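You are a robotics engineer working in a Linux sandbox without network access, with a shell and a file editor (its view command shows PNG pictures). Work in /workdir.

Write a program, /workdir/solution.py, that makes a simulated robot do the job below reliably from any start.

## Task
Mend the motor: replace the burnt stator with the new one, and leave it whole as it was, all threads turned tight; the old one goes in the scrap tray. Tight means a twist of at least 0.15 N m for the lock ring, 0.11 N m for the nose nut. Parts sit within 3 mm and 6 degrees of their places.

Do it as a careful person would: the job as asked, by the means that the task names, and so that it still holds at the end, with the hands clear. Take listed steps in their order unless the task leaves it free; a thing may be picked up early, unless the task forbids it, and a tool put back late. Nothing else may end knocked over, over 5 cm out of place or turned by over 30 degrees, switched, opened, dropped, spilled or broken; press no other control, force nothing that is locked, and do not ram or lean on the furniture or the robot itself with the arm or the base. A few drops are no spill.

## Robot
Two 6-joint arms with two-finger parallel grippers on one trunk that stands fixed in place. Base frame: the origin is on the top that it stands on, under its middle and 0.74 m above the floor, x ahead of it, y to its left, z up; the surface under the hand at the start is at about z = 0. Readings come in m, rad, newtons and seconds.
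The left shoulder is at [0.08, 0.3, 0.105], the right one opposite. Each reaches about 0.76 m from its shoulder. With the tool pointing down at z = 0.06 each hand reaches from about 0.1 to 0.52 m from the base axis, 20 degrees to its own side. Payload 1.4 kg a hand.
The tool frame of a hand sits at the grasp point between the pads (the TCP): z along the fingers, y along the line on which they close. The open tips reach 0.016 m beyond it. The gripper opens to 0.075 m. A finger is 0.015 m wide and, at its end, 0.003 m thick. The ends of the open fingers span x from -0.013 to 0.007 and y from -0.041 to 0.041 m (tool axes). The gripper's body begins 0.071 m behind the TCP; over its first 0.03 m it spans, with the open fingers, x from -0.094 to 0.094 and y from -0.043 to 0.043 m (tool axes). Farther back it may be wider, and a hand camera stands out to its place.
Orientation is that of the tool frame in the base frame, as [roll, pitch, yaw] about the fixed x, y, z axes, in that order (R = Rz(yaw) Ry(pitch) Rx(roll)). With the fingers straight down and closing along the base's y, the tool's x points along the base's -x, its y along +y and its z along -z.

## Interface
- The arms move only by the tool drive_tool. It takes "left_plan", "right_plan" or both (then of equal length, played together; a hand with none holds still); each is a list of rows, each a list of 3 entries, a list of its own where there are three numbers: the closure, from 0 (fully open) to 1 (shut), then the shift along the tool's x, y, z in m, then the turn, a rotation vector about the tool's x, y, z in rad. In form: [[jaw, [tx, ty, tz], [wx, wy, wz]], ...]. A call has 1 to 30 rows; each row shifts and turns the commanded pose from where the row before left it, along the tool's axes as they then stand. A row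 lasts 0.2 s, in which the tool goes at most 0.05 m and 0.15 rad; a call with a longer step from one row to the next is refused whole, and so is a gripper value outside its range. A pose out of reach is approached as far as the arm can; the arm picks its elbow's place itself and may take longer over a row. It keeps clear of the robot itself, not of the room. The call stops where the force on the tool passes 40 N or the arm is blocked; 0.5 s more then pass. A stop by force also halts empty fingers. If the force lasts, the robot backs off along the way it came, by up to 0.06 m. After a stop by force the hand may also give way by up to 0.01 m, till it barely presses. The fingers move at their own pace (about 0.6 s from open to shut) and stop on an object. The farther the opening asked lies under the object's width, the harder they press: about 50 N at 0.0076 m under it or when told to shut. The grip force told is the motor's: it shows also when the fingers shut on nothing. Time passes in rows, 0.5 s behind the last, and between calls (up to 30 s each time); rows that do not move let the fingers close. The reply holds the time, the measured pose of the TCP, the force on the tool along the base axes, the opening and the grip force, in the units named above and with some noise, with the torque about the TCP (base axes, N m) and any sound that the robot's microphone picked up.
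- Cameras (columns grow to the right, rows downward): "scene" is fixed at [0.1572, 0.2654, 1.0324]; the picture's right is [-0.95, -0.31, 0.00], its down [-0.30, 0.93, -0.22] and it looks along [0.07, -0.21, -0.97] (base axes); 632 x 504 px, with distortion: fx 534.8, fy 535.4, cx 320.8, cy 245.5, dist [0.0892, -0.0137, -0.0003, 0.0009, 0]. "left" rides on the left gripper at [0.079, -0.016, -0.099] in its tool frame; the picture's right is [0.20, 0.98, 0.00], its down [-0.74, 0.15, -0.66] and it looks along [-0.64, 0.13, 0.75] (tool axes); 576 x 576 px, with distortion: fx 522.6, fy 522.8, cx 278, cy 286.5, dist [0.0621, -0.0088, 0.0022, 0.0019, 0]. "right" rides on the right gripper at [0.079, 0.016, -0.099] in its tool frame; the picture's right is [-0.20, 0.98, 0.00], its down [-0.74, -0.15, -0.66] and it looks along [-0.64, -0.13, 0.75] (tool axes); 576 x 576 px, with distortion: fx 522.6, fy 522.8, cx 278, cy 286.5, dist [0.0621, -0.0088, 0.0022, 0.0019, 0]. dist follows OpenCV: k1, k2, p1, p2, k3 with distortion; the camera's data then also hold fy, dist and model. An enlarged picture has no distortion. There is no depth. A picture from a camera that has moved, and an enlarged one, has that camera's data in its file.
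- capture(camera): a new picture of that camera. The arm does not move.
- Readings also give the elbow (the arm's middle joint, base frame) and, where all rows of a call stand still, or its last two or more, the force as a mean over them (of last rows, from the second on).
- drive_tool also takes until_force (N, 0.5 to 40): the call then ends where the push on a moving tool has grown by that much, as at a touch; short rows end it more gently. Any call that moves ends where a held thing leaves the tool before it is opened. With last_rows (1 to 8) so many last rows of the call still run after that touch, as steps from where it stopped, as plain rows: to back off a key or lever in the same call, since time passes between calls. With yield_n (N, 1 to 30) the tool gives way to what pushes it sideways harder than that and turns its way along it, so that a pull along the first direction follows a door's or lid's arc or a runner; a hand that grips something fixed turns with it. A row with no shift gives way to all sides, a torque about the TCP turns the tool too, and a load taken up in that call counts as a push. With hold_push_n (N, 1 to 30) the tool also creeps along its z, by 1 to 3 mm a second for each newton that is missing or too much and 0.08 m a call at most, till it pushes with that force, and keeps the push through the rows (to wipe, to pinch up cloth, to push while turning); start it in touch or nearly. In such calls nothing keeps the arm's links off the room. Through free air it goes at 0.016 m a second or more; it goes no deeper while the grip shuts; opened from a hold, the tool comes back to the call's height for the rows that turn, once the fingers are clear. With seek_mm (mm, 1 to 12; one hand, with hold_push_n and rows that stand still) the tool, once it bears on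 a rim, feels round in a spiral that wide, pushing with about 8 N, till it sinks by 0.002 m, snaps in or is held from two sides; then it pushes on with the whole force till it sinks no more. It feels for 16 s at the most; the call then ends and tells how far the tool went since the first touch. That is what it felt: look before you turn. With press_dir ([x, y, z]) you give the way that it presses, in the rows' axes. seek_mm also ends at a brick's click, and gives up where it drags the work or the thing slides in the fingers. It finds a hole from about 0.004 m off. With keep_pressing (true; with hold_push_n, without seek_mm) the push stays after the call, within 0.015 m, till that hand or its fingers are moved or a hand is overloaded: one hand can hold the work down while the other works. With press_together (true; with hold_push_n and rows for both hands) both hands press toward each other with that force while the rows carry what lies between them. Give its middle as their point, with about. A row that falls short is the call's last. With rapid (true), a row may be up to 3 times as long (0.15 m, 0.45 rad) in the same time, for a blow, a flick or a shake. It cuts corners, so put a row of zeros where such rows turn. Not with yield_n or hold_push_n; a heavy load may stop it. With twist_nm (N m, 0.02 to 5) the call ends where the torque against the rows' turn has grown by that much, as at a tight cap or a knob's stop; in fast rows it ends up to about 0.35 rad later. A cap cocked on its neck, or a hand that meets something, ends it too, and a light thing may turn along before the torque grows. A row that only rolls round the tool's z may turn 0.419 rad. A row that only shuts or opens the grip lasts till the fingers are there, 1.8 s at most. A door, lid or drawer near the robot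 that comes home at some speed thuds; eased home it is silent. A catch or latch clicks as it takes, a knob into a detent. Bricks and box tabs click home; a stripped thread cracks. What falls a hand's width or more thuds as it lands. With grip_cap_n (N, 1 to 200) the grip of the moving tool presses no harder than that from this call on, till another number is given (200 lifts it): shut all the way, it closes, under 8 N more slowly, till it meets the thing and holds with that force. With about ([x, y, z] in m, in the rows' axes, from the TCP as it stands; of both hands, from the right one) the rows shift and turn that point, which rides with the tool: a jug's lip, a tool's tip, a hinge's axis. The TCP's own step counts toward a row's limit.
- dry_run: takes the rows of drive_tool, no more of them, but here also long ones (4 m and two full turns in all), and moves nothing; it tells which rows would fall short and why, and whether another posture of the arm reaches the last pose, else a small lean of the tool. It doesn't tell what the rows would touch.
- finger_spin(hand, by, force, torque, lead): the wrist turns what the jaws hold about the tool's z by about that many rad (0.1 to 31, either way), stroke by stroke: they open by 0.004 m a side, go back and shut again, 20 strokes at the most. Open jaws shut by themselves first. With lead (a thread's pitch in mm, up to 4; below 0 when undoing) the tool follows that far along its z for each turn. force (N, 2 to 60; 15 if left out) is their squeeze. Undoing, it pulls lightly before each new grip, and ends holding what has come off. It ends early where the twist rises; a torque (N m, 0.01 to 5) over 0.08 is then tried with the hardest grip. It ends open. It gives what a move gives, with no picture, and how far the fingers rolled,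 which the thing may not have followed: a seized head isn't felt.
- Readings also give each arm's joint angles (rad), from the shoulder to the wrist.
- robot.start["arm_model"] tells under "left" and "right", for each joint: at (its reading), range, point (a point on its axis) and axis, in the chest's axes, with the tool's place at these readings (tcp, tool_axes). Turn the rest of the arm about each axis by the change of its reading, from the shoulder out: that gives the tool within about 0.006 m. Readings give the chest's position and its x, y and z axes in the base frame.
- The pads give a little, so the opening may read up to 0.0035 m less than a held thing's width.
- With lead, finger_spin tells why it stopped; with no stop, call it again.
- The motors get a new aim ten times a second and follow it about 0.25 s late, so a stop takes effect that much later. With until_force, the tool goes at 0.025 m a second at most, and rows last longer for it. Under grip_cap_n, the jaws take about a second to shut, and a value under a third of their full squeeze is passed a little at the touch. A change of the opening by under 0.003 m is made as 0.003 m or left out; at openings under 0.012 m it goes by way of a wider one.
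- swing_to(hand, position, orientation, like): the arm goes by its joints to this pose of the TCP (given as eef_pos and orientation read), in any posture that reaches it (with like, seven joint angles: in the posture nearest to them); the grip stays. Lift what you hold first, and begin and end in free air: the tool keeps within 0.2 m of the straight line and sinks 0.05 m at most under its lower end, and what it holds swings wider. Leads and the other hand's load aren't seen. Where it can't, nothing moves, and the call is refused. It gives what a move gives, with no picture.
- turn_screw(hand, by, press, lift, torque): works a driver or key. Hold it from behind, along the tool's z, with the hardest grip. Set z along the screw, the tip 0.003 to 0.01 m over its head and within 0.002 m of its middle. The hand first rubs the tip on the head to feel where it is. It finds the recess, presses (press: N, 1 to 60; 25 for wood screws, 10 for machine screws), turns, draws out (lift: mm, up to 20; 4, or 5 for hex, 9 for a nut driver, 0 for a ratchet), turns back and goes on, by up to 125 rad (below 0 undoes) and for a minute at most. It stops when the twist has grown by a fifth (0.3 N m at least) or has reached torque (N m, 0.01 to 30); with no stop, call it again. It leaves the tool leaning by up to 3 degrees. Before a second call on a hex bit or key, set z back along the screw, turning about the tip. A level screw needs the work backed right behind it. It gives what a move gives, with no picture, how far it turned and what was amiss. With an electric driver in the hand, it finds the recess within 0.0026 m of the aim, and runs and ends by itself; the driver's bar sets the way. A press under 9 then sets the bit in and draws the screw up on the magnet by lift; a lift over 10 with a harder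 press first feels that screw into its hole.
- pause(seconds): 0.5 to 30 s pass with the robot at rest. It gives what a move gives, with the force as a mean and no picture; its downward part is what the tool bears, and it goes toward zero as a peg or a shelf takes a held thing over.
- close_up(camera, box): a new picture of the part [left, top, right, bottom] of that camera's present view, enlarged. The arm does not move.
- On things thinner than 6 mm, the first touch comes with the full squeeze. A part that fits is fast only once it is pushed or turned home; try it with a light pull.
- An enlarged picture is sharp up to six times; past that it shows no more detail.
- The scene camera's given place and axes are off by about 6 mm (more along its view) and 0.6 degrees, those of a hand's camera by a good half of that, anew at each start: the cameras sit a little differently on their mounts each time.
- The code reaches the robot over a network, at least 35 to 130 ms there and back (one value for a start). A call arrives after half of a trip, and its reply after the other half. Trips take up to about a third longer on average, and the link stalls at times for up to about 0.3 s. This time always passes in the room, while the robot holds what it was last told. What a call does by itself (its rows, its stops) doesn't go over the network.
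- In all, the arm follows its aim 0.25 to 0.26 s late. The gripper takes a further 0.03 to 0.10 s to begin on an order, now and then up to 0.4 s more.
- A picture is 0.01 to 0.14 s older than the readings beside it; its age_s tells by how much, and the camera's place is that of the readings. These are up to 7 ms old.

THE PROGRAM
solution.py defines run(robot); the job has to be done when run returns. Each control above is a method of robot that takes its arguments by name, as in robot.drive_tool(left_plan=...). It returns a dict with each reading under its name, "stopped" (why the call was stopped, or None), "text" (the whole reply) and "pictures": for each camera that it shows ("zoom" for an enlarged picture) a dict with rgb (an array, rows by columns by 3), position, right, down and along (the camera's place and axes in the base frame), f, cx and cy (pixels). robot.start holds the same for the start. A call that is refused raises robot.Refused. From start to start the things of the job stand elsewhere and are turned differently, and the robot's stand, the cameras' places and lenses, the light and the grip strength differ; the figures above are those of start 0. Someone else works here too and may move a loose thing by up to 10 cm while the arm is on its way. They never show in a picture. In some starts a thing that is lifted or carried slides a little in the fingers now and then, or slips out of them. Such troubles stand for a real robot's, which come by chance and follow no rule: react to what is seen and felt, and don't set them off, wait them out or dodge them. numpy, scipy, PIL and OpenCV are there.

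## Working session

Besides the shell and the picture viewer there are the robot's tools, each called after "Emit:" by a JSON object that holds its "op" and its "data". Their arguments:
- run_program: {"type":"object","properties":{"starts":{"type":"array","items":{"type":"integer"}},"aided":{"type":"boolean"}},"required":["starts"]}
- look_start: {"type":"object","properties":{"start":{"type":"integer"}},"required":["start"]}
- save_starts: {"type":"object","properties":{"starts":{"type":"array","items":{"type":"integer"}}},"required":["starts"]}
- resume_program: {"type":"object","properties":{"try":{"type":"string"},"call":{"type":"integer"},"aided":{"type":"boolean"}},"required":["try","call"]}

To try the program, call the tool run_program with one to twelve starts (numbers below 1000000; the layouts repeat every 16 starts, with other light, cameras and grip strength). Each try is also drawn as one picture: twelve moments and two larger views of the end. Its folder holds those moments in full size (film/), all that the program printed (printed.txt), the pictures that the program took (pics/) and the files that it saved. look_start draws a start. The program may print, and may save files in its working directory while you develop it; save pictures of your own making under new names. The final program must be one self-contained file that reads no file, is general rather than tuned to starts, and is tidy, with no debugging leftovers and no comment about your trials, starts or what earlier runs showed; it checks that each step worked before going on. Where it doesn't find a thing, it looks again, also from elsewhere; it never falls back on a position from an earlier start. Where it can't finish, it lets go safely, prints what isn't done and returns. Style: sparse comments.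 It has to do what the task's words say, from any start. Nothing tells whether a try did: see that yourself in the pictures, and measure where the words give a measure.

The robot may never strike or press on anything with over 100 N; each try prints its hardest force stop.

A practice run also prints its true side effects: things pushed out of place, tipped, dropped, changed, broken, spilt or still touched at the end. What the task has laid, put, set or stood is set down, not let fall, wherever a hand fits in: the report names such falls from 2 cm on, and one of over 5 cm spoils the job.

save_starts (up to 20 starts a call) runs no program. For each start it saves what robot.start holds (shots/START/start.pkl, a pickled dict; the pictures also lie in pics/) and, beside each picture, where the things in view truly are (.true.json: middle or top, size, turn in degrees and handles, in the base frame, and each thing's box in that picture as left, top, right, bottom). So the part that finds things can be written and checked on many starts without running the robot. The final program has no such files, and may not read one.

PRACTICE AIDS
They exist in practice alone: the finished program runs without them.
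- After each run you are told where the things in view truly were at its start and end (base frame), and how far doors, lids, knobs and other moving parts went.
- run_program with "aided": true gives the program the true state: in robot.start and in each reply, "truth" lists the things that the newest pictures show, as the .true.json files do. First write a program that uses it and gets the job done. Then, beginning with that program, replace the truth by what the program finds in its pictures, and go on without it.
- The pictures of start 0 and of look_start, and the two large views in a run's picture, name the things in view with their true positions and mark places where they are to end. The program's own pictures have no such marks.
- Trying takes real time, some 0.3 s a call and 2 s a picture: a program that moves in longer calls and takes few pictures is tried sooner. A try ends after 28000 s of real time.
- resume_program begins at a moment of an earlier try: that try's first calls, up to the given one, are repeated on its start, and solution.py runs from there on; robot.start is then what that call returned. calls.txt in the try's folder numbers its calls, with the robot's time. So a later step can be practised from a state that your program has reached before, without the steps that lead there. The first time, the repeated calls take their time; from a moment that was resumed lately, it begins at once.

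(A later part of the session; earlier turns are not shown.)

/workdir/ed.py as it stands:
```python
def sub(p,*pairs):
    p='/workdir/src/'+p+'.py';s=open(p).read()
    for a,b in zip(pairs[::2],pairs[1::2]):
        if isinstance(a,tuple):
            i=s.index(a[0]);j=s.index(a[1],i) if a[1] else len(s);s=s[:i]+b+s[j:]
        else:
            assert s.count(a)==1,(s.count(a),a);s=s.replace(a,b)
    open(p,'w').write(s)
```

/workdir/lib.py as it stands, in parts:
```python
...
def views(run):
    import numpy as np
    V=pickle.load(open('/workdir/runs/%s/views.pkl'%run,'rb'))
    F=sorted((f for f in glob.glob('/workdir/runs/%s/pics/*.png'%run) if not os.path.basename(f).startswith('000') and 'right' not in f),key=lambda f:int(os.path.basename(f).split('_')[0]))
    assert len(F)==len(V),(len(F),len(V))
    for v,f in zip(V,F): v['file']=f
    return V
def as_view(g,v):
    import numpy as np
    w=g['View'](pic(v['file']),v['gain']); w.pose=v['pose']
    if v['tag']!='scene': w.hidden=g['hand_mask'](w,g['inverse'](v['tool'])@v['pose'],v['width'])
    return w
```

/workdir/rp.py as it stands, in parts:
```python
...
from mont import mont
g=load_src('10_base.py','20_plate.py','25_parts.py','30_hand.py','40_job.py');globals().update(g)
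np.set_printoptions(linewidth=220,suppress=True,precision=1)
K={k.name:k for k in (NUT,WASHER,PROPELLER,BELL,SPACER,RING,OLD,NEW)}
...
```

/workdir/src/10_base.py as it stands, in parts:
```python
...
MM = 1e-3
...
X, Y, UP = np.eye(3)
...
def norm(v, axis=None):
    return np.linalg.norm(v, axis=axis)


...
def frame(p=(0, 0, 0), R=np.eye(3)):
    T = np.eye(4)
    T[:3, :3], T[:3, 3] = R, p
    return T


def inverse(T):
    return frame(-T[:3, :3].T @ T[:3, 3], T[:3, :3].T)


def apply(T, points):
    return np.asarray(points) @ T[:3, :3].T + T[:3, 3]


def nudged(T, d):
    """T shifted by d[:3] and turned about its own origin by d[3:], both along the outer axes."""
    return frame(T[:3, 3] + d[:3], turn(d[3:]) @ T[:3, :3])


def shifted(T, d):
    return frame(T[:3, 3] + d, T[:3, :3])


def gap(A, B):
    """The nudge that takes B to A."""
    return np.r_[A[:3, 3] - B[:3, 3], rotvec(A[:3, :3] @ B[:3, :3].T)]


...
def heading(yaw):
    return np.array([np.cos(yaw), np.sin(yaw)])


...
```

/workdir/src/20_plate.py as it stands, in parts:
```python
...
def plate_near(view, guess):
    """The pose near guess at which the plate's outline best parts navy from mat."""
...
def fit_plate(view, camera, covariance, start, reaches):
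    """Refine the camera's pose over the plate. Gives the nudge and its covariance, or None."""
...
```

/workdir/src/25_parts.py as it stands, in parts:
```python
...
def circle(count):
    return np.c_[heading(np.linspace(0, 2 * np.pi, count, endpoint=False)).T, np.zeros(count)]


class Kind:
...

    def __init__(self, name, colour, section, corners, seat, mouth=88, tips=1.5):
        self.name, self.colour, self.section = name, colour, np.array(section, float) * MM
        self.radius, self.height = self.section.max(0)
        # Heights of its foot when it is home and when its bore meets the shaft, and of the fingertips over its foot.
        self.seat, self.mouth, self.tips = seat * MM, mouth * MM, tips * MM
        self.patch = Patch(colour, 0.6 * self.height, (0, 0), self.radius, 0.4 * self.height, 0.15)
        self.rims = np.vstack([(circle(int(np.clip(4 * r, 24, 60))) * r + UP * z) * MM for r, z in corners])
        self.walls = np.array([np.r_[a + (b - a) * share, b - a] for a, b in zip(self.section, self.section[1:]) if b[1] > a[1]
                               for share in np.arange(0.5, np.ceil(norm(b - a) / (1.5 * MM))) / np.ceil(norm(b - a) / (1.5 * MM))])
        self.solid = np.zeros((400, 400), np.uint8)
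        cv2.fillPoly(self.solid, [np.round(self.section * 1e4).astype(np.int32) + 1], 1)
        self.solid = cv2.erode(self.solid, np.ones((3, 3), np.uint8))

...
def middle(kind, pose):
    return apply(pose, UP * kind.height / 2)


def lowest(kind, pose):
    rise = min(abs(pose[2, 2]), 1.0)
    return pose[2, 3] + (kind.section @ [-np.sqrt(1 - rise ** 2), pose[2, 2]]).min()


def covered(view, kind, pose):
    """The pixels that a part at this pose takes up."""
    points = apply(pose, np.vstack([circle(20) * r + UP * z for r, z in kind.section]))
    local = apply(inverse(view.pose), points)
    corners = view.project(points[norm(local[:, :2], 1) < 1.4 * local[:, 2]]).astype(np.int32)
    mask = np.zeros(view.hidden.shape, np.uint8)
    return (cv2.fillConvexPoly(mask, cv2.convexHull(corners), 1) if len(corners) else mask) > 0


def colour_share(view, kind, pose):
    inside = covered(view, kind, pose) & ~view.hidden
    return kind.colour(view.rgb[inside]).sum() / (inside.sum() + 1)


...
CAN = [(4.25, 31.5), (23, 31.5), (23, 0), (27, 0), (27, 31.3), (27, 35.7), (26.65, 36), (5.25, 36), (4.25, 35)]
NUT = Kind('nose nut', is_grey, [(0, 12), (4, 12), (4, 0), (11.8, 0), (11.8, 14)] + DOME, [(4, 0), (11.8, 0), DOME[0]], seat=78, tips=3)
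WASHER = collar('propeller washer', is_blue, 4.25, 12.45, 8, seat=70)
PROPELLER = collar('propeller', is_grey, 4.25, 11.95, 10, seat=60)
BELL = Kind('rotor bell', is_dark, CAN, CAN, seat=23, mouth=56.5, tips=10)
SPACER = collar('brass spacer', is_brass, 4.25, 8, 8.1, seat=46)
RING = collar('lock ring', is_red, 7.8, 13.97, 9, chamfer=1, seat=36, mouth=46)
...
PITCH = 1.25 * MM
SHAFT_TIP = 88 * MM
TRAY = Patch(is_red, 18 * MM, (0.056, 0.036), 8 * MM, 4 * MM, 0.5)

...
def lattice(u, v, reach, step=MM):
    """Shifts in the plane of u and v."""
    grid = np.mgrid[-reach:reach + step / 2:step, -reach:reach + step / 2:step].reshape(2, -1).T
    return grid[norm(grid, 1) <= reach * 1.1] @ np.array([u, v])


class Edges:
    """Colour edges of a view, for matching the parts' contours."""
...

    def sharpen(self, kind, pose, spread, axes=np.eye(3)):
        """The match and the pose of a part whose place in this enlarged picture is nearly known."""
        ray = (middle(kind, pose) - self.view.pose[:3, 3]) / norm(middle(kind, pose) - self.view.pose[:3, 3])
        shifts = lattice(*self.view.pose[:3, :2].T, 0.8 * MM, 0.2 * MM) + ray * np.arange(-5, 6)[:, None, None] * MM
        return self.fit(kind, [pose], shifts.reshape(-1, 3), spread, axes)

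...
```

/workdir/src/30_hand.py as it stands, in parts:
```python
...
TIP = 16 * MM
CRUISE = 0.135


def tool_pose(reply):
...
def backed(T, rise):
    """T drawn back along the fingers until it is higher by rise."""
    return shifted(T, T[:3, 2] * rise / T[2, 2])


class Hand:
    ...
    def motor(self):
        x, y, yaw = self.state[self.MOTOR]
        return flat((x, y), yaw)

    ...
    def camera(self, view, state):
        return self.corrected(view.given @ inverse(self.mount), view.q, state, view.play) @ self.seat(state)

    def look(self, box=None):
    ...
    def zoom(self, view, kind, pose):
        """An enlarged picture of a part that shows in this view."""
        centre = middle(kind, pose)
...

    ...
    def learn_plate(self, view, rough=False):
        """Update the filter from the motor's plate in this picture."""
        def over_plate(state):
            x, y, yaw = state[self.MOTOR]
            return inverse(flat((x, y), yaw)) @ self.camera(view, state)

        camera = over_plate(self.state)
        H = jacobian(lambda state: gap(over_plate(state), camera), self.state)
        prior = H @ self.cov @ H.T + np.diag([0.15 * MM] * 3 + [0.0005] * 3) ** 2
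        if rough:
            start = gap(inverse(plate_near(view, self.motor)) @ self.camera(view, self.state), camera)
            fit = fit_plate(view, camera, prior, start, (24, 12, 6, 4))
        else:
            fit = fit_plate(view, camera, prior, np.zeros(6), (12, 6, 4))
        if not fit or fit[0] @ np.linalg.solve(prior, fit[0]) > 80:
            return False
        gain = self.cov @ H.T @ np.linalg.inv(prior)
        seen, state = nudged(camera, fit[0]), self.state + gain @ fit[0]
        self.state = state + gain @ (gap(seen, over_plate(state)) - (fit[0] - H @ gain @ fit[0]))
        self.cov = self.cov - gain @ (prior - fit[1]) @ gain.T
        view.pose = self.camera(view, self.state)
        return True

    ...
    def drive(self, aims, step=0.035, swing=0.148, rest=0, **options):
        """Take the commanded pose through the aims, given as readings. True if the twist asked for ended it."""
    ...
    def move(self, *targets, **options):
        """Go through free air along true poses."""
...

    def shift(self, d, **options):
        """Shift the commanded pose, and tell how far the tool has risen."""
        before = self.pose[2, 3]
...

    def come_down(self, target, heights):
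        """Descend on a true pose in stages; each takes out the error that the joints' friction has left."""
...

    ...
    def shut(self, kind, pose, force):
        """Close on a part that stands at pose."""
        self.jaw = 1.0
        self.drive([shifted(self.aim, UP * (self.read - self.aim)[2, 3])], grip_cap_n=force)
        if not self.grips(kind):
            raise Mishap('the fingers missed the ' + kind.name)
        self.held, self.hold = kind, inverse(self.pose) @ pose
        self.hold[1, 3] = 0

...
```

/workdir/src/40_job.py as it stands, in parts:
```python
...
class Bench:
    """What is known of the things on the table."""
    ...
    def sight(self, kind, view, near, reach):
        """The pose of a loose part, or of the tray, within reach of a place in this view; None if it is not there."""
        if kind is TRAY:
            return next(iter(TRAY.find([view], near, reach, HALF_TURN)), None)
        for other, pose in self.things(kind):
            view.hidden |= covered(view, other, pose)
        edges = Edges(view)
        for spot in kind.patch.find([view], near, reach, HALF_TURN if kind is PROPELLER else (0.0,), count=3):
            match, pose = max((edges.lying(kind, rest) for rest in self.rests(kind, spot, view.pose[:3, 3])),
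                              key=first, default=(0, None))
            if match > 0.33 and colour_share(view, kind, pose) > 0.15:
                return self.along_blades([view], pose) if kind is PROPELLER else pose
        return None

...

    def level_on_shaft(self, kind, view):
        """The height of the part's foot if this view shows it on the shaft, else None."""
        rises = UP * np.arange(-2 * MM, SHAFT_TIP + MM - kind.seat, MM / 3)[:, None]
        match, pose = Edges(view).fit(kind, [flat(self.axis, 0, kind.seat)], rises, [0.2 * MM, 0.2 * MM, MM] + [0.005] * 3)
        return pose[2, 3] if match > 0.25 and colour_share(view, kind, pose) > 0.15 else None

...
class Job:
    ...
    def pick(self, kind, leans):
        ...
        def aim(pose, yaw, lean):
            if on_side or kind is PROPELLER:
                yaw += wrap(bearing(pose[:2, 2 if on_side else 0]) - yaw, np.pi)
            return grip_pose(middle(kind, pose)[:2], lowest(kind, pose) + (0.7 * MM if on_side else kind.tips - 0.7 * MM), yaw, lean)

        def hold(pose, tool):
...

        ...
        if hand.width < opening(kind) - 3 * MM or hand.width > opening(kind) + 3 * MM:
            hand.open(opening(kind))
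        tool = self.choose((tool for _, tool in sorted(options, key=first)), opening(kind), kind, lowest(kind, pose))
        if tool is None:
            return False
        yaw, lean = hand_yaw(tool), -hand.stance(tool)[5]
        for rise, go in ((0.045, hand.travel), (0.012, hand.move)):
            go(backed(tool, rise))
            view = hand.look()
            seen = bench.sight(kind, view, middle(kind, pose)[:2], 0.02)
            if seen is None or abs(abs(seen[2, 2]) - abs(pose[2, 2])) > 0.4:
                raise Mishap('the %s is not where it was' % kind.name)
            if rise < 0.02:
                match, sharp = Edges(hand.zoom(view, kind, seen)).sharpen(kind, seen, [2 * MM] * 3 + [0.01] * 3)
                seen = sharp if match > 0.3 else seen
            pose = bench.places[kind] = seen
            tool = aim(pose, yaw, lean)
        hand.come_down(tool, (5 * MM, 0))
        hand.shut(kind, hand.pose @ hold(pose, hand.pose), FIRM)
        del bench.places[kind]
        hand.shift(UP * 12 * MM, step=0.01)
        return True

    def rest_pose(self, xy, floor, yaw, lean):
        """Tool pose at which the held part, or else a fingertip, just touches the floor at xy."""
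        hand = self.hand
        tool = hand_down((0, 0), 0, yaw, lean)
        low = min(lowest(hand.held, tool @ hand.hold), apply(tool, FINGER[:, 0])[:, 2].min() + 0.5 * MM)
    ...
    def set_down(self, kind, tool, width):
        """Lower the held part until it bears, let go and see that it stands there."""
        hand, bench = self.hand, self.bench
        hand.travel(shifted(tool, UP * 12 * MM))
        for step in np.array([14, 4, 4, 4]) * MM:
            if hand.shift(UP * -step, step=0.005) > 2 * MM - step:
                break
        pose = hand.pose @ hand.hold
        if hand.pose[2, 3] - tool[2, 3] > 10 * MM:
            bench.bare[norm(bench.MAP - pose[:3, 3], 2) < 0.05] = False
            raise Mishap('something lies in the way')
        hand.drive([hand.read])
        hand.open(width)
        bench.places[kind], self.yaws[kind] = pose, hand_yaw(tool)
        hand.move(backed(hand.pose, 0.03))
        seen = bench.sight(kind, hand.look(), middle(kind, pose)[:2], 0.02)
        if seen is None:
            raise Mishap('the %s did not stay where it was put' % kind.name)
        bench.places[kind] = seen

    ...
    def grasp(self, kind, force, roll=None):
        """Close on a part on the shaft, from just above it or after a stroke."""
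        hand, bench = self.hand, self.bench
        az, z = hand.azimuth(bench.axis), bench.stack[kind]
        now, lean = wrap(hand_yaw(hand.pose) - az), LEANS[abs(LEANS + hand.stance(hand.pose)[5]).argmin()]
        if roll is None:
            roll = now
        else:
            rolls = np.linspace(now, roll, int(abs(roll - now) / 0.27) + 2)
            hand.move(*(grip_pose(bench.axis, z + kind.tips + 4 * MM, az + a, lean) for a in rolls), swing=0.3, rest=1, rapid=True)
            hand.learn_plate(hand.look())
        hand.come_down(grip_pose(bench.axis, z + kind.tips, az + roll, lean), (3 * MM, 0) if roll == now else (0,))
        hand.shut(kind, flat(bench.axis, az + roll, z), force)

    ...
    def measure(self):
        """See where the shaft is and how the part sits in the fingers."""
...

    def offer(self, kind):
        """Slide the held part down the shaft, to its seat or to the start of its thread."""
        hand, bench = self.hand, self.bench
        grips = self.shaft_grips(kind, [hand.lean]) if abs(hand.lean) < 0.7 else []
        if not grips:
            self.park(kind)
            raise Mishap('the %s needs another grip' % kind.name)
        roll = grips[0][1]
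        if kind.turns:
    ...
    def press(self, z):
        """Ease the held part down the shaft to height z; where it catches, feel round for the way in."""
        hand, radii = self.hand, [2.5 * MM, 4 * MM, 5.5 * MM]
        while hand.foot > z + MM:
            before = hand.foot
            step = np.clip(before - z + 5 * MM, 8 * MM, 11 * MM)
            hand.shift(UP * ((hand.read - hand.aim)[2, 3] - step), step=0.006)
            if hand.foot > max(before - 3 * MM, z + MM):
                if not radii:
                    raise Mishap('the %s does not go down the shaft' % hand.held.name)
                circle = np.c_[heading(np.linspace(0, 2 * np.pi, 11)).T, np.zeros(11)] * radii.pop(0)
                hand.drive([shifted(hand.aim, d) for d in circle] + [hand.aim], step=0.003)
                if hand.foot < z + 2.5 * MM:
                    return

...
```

```bash
cd /workdir && python3 - <<'EOF'
from ed import sub
sub('25_parts',"seat, mouth=88, tips=1.5):","seat, mouth=88, tips=2.5):",
"and of the fingertips over its foot.","and of the fingertips over its foot there.",
"DOME[0]], seat=78, tips=3)","DOME[0]], seat=78, tips=4)",
"4.25, 12.45, 8, seat=70)","4.25, 12.45, 8, seat=70, tips=3)",
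"4.25, 8, 8.1, seat=46)","4.25, 8, 8.1, seat=46, tips=1.5)",
("def covered(","    local = "),'''def covered(view, section, pose):
    """The pixels that a round thing of this section takes up."""
    points = apply(pose, np.vstack([circle(20) * r + UP * z for r, z in section]))
''',
"covered(view, kind, pose) & ~","covered(view, kind.section, pose) & ~",
"SHAFT_TIP = 88 * MM\n","SHAFT_TIP, SLEEVE_TOP = 88 * MM, 46 * MM\n",
("    def sharpen(","        return self.fit(kind, [pose], shifts.resh"),'''    def sharpen(self, kind, pose, spread, axes=np.eye(3), depth=5):
        """The match and the pose of a part whose place in this enlarged picture is nearly known."""
        ray = (middle(kind, pose) - self.view.pose[:3, 3]) / norm(middle(kind, pose) - self.view.pose[:3, 3])
        shifts = lattice(*self.view.pose[:3, :2].T, MM, 0.2 * MM) + ray * np.arange(-depth, depth + 1)[:, None, None] * MM
''')
sub('30_hand',"""        self.drive([shifted(self.aim, UP * (self.read - self.aim)[2, 3])], grip_cap_n=force)""",
"""        self.shift(UP * CREEP, grip_cap_n=force)""",
"CRUISE = 0.135\n","CRUISE = 0.135\nCREEP = 1.1 * MM\n",
("        if rough:\n","        if not fit or"),'''        fit = None if rough else fit_plate(view, camera, prior, np.zeros(6), (12, 6, 4))
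        if not fit:
            start = gap(inverse(plate_near(view, self.motor)) @ self.camera(view, self.state), camera)
            fit = fit_plate(view, camera, prior, start, (24, 12, 6, 4))
''')
sub('40_job',"covered(view, other, pose)","covered(view, other.section, pose)",
("    def level_on_shaft(","        rises = "),'''    def hide_shaft(self, view, kind, foot):
        """Mask the stretch of the shaft that stands out of a part."""
        top = foot + kind.height
        for radius, end in ((4.2 * MM, SHAFT_TIP), (7.6 * MM, SLEEVE_TOP)):
            if top < end:
                view.hidden |= covered(view, [(radius, top + MM), (radius, end)], self.hand.motor)
        return view

    def level_on_shaft(self, kind, view):
        """The height of the part's foot if this view shows it on the shaft, else None."""
        self.hide_shaft(view, kind, kind.seat + 2 * MM)
''',
"lowest(kind, pose) + (0.7 * MM if on_side else kind.tips - 0.7 * MM), yaw, lean)","lowest(kind, pose) + (kind.tips if kind is BELL else 0.8 * MM), yaw, lean)",
"hand.come_down(tool, (5 * MM, 0))","hand.come_down(tool, (6 * MM, 2.5 * MM, 0))",
"hand.move(backed(hand.pose, 0.03))","hand.move(backed(hand.pose, kind.height + 0.02))",
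"(3 * MM, 0) if roll == now else (0,))","(6 * MM, 2.5 * MM, 0) if roll == now else (0,))",
("        view = hand.look()\n        hand.learn_plate(view)\n        tool, edges","    def offer("),'''        view = hand.look()
        hand.learn_plate(view)
        tool, foot = hand.pose, hand.foot
        pose, axes, edges = tool @ hand.hold, tool[:3, :3], Edges(self.bench.hide_shaft(view, kind, foot))
        # The fingers hide the shiny nut's width, and with it its distance: it is taken to slide only along them.
        free = kind is not NUT
        slides = lattice(axes[:, 0] * (1 if free else 0.1), axes[:, 2], 7 * MM, 0.7 * MM)
        spread = [2 * MM if free else 0.2 * MM, MM, 2 * MM, 0.01, 0.03, 0.01]
        pinch = frame(UP * min(kind.height / 2, kind.tips + 6 * MM))
        pivoted = [nudged(pose @ pinch, np.r_[0, 0, 0, axes[:, 1] * a]) @ inverse(pinch) for a in np.arange(-1.5, 1.6, 0.12)]
        same, other = (edges.fit(kind, poses, slides, spread, axes)
                       for poses in ([shifted(pose, axes[:, 1] * y) for y in (-MM, 0, MM)], pivoted))
        pose = other[1] if other[0] > 1.25 * same[0] else same[1]
        edges = Edges(self.bench.hide_shaft(hand.zoom(view, kind, pose), kind, foot))
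        match, pose = edges.sharpen(kind, pose, spread, axes, depth=5 * free)
        if match > 0.3:
            hand.hold = inverse(tool) @ pose

''',
"""circle = np.c_[heading(np.linspace(0, 2 * np.pi, 11)).T, np.zeros(11)] * radii.pop(0)
                hand.drive([shifted(hand.aim, d) for d in circle] + [hand.aim], step=0.003)""",
"""ring = circle(10)[np.r_[:10, 0]] * radii.pop(0)
                hand.drive([shifted(hand.aim, d) for d in ring] + [hand.aim], step=0.003)""")
EOF
cat > m1.py <<'EOF'
# offline replay of measure() on recorded pairs
from rp import *
class H: pass
for r in sys.argv[1:]:
    V=views(r);prev={}
    for a,b in zip(V,V[1:]):
        if a['tag']!='measure': continue
        kind=K[a['name']];h=H();h.held=kind;h.pose=a['tool'];h.motor=a['motor'];h.hold=a['hold']
        if a['n']-prev.get(kind,(-99,))[0]<45: h.hold=prev[kind][1]
        h.foot=(h.pose@h.hold)[2,3];h.look=lambda:as_view(g,a);h.learn_plate=lambda v:0;h.zoom=lambda *x:as_view(g,b)
        j=Job.__new__(Job);j.hand=h;j.bench=Bench(h);h0=h.hold;ms=[]
        sh=Edges.sharpen
        def spy(s,*x,**k):
            o=sh(s,*x,**k);ms.append((o[0],(inverse(h.pose)@x[1])[:3,3]*1e3));return o
        Edges.sharpen=spy;j.measure();Edges.sharpen=sh;prev[kind]=(a['n'],h.hold)
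        ln=lambda T:np.degrees(np.arctan2(-T[0,2],-T[2,2]))
        print(r[9:],a['n'],kind.name[-6:],h0[:3,3]*1e3,'%.1f'%ln(h0),'rough',ms[0][1],'->',h.hold[:3,3]*1e3,'%.1f m%.2f'%(ln(h.hold),ms[0][0]),'foot',((h.pose@h.hold)[:3,3]-h.motor[:3,3])*1e3)
EOF
time python3 m1.py 021_start30 021_start1 021_start0
```

```text
30 121 se nut [ 1.2  0.  17.3] -0.0 rough [ 1.8  0.8 17.1] -> [ 1.5  0.9 17.2] -0.8 m0.59 foot [ 0.5 -0.2 96.5]
30 139 washer [ 1.5  0.  14.7] 0.1 rough [ 2.6  0.2 15. ] -> [ 2.5  0.4 15. ] -0.9 m0.91 foot [-1.4  0.7 93.2]
30 157 peller [ 1.3  0.  17.3] 0.3 rough [ 1.1  0.4 17.4] -> [ 0.6  0.5 17.8] 0.4 m0.83 foot [-0.6  0.3 94. ]
30 176 r bell [ 0.4  0.  24. ] -0.1 rough [ 0.5  0.1 23.8] -> [ 0.4  0.1 23.8] -0.3 m0.88 foot [ 1.7 -0.3 94.9]
30 199 spacer [ 0.1  0.  17.5] 0.1 rough [ 2.6 -0.8 14.7] -> [ 1.  -0.9 15.5] 0.9 m0.81 foot [-2.   0.9 98.6]
30 260 k ring [ 0.8  0.  18.3] -0.1 rough [ 1.5  0.3 18.9] -> [ 1.4  0.3 18.7] 0.1 m0.88 foot [-0.5  0.3 96.4]
30 277 stator [-1.2  0.  16.5] -0.2 rough [ 0.   0.2 15.4] -> [-0.3  0.4 15.6] -0.3 m0.57 foot [-2.   0.8 95.8]
30 481 stator [-3.4  0.  24. ] -13.0 rough [-0.3  1.  19.6] -> [-0.4  1.2 19.3] -12.7 m0.61 foot [ -0.3  -1.2 104.6]
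30 485 stator [-0.4  1.2 19.3] -12.7 rough [-0.4  0.5 18.9] -> [ 0.2  0.5 18. ] -12.2 m0.60 foot [-0.6 -0.9 64.5]
30 501 stator [ 0.2  0.5 18. ] -12.2 rough [-0.1  0.4 18.7] -> [ 0.1  0.4 18.2] -14.4 m0.64 foot [ 1.3  4.1 89.6]
30 505 stator [ 0.1  0.4 18.2] -14.4 rough [ 0.1  0.6 19. ] -> [ 0.8  0.8 17.9] -13.8 m0.65 foot [ 1.2  2.7 49.1]
30 520 stator [ 0.8  0.8 17.9] -13.8 rough [-0.1  0.4 18.2] -> [-0.5  0.4 18.4] -15.5 m0.64 foot [ 1.3  1.8 84.3]
30 524 stator [-0.5  0.4 18.4] -15.5 rough [-0.3  0.1 18.3] -> [ 0.4  0.3 17.3] -15.0 m0.63 foot [ 0.7  2.8 50.5]
30 540 stator [ 0.4  0.3 17.3] -15.0 rough [-0.5  0.3 18.6] -> [-0.4  0.3 18.3] -16.7 m0.64 foot [ 0.8  1.6 88.7]
30 544 stator [-0.4  0.3 18.3] -16.7 rough [-1.   0.4 18.9] -> [-0.2  0.4 17.6] -16.2 m0.58 foot [ 1.   3.  51.4]
30 559 stator [-0.2  0.4 17.6] -16.2 rough [-1.   0.9 17.5] -> [-0.7  0.6 17.9] -19.3 m0.67 foot [ 0.2  1.5 87.8]
30 562 stator [-0.7  0.6 17.9] -19.3 rough [-0.9  0.2 17.7] -> [-0.9  0.3 17.5] -19.3 m0.62 foot [ 1.5  1.2 91. ]
30 566 stator [-0.9  0.3 17.5] -19.3 rough [-0.8  0.5 18.5] -> [-0.4  0.6 17.7] -19.1 m0.57 foot [ 1.2  0.5 59.6]
30 579 stator [-0.4  0.6 17.7] -19.1 rough [-0.4  0.  17.6] -> [-1.4  0.2 19.3] -20.8 m0.42 foot [ 0.3  0.3 87.1]
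30 583 stator [-1.4  0.2 19.3] -20.8 rough [-1.5  0.2 17.6] -> [-2.5  0.3 19. ] -25.2 m0.50 foot [ 1.7 -0.3 47.1]
30 618 stator [-2.5  0.3 19. ] -25.2 rough [ 1.7 -0.4 17.4] -> [ 2.5 -0.4 16.2] -1.1 m0.59 foot [ -0.8   1.8 104.8]
30 622 stator [ 2.5 -0.4 16.2] -1.1 rough [ 2.7 -0.3 16.2] -> [ 2.8 -0.1 16.3] -0.8 m0.57 foot [-2.1  0.6 64.2]
30 630 stator [ 2.8 -0.1 16.3] -0.8 rough [ 1.7 -0.  18.8] -> [ 2.2  0.1 18. ] 1.5 m0.52 foot [-0.6  0.3 23.7]
30 649 k ring [ 1.4  0.  17.3] 1.0 rough [ 1.3  0.9 18.1] -> [ 1.2  1.1 18.1] 0.4 m0.85 foot [-2.6 -1.7 99.9]
30 653 k ring [ 1.2  1.1 18.1] 0.4 rough [ 1.7  0.8 17.6] -> [ 1.4  1.  17.9] 0.4 m0.80 foot [ 0.6  1.  54.7]
30 661 k ring [ 1.4  1.  17.9] 0.4 rough [ 1.3  0.6 18.6] -> [ 1.6  0.6 18.1] 2.1 m0.87 foot [ 0.2 -0.4 38.9]
30 729 spacer [ 0.6  0.  15.8] -0.1 rough [ 2.8 -0.4 14.3] -> [ 1.9 -0.2 15.3] 0.5 m0.79 foot [ -0.5  -1.  100. ]
30 738 spacer [ 1.9 -0.2 15.3] 0.5 rough [-0.7 -0.4 15.1] -> [-3.2  0.3 19.3] -86.9 m0.34 foot [ 5.  -1.7 42.8]
30 757 r bell [ 0.6  0.  24.6] -0.4 rough [ 0.8 -0.  24.1] -> [ 0.8 -0.  24.1] -0.1 m0.90 foot [ 2.  -0.4 99.3]
30 761 r bell [ 0.8 -0.  24.1] -0.1 rough [ 0.5 -0.1 24. ] -> [ 0.6  0.  23.9] -0.1 m0.92 foot [ 0.7 -0.8 67.9]
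30 770 r bell [ 0.6  0.  23.9] -0.1 rough [ 0.4 -0.2 24.1] -> [ 0.4 -0.1 24. ] -0.2 m0.83 foot [-0.3  0.4 23. ]
30 790 peller [ 1.5  0.  18.2] -0.4 rough [ 2.4  0.2 17. ] -> [ 2.4  0.4 17. ] -0.4 m0.85 foot [ -2.2   0.9 103.1]
30 799 peller [ 2.4  0.4 17. ] -0.4 rough [ 2.2  0.3 17. ] -> [ 2.4  0.4 16.6] -0.5 m0.73 foot [-0.  -0.6 59.4]
30 817 washer [ 0.1  0.  17.4] -0.3 rough [ 0.4 -0.3 16.5] -> [ 0.4 -0.2 16.4] 0.9 m0.92 foot [  0.1   0.4 101.3]
30 824 washer [ 0.4 -0.2 16.4] 0.9 rough [ 0.4 -0.6 16.7] -> [ 0.4 -0.6 16.4] 0.9 m0.79 foot [-0.4  0.5 69.6]
30 842 se nut [ 0.2  0.  17.7] 0.7 rough [-4.4  0.1 20.2] -> [-4.6  0.2 20.1] -32.8 m0.53 foot [ 0.1  4.6 97.8]
30 848 se nut [-4.6  0.2 20.1] -32.8 rough [-3.9  0.1 19.6] -> [-4.   0.1 19.4] -33.9 m0.51 foot [ 1.   1.6 87.4]
30 851 se nut [-4.   0.1 19.4] -33.9 rough [-3.6  0.5 17.6] -> [-4.3  0.  17.2] -33.4 m0.31 foot [ 3.7  2.2 98.8]
30 858 se nut [-4.3  0.  17.2] -33.4 rough [-4.9 -0.2 20.1] -> [-4.9 -0.1 19.8] -33.6 m0.53 foot [ 0.3  5.1 90.7]
30 861 se nut [-4.9 -0.1 19.8] -33.6 rough [-5.2 -0.2 21.4] -> [-5.4 -0.5 21.2] -33.5 m0.54 foot [ -0.4   3.5 101.3]
30 867 se nut [-5.4 -0.5 21.2] -33.5 rough [-6.   0.7 24.2] -> [-5.4 -0.5 21.2] -33.5 m0.26 foot [ 1.9  3.6 86.1]
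1 121 se nut [ 0.1  0.  18.8] -0.2 rough [-5.7 -0.7 21.3] -> [-5.5 -1.2 21.3] -31.1 m0.40 foot [ 1.7  4.4 95. ]
1 138 washer [-0.4  0.  15.5] -0.2 rough [-0.4 -0.3 16.1] -> [ 0.1  0.  15.5] -0.1 m0.86 foot [-0.8  0.3 92.8]
0 118 se nut [ 0.1  0.  18.3] -0.0 rough [-0.6 -0.2 19.7] -> [-0.6 -0.3 19.4] -1.3 m0.51 foot [  1.8   2.7 101.3]
0 136 washer [ 0.6  0.  17.1] 0.0 rough [ 1.4  0.3 17.5] -> [ 1.2  0.4 17.5] -0.3 m0.93 foot [-0.9  1.3 94.1]
0 154 peller [ 0.4  0.  16.5] 0.0 rough [ 2.5 -0.5 16.4] -> [ 1.8 -0.4 17.4] -0.1 m0.82 foot [-1.9  0.4 95.2]
0 174 r bell [ 0.3  0.  25.1] -0.2 rough [ 1.8  0.5 25.4] -> [ 1.6  0.6 25.4] -0.2 m0.84 foot [ 0.3  1.2 93.9]
real	0m20.339s
user	0m19.655s
sys	0m0.816s
```

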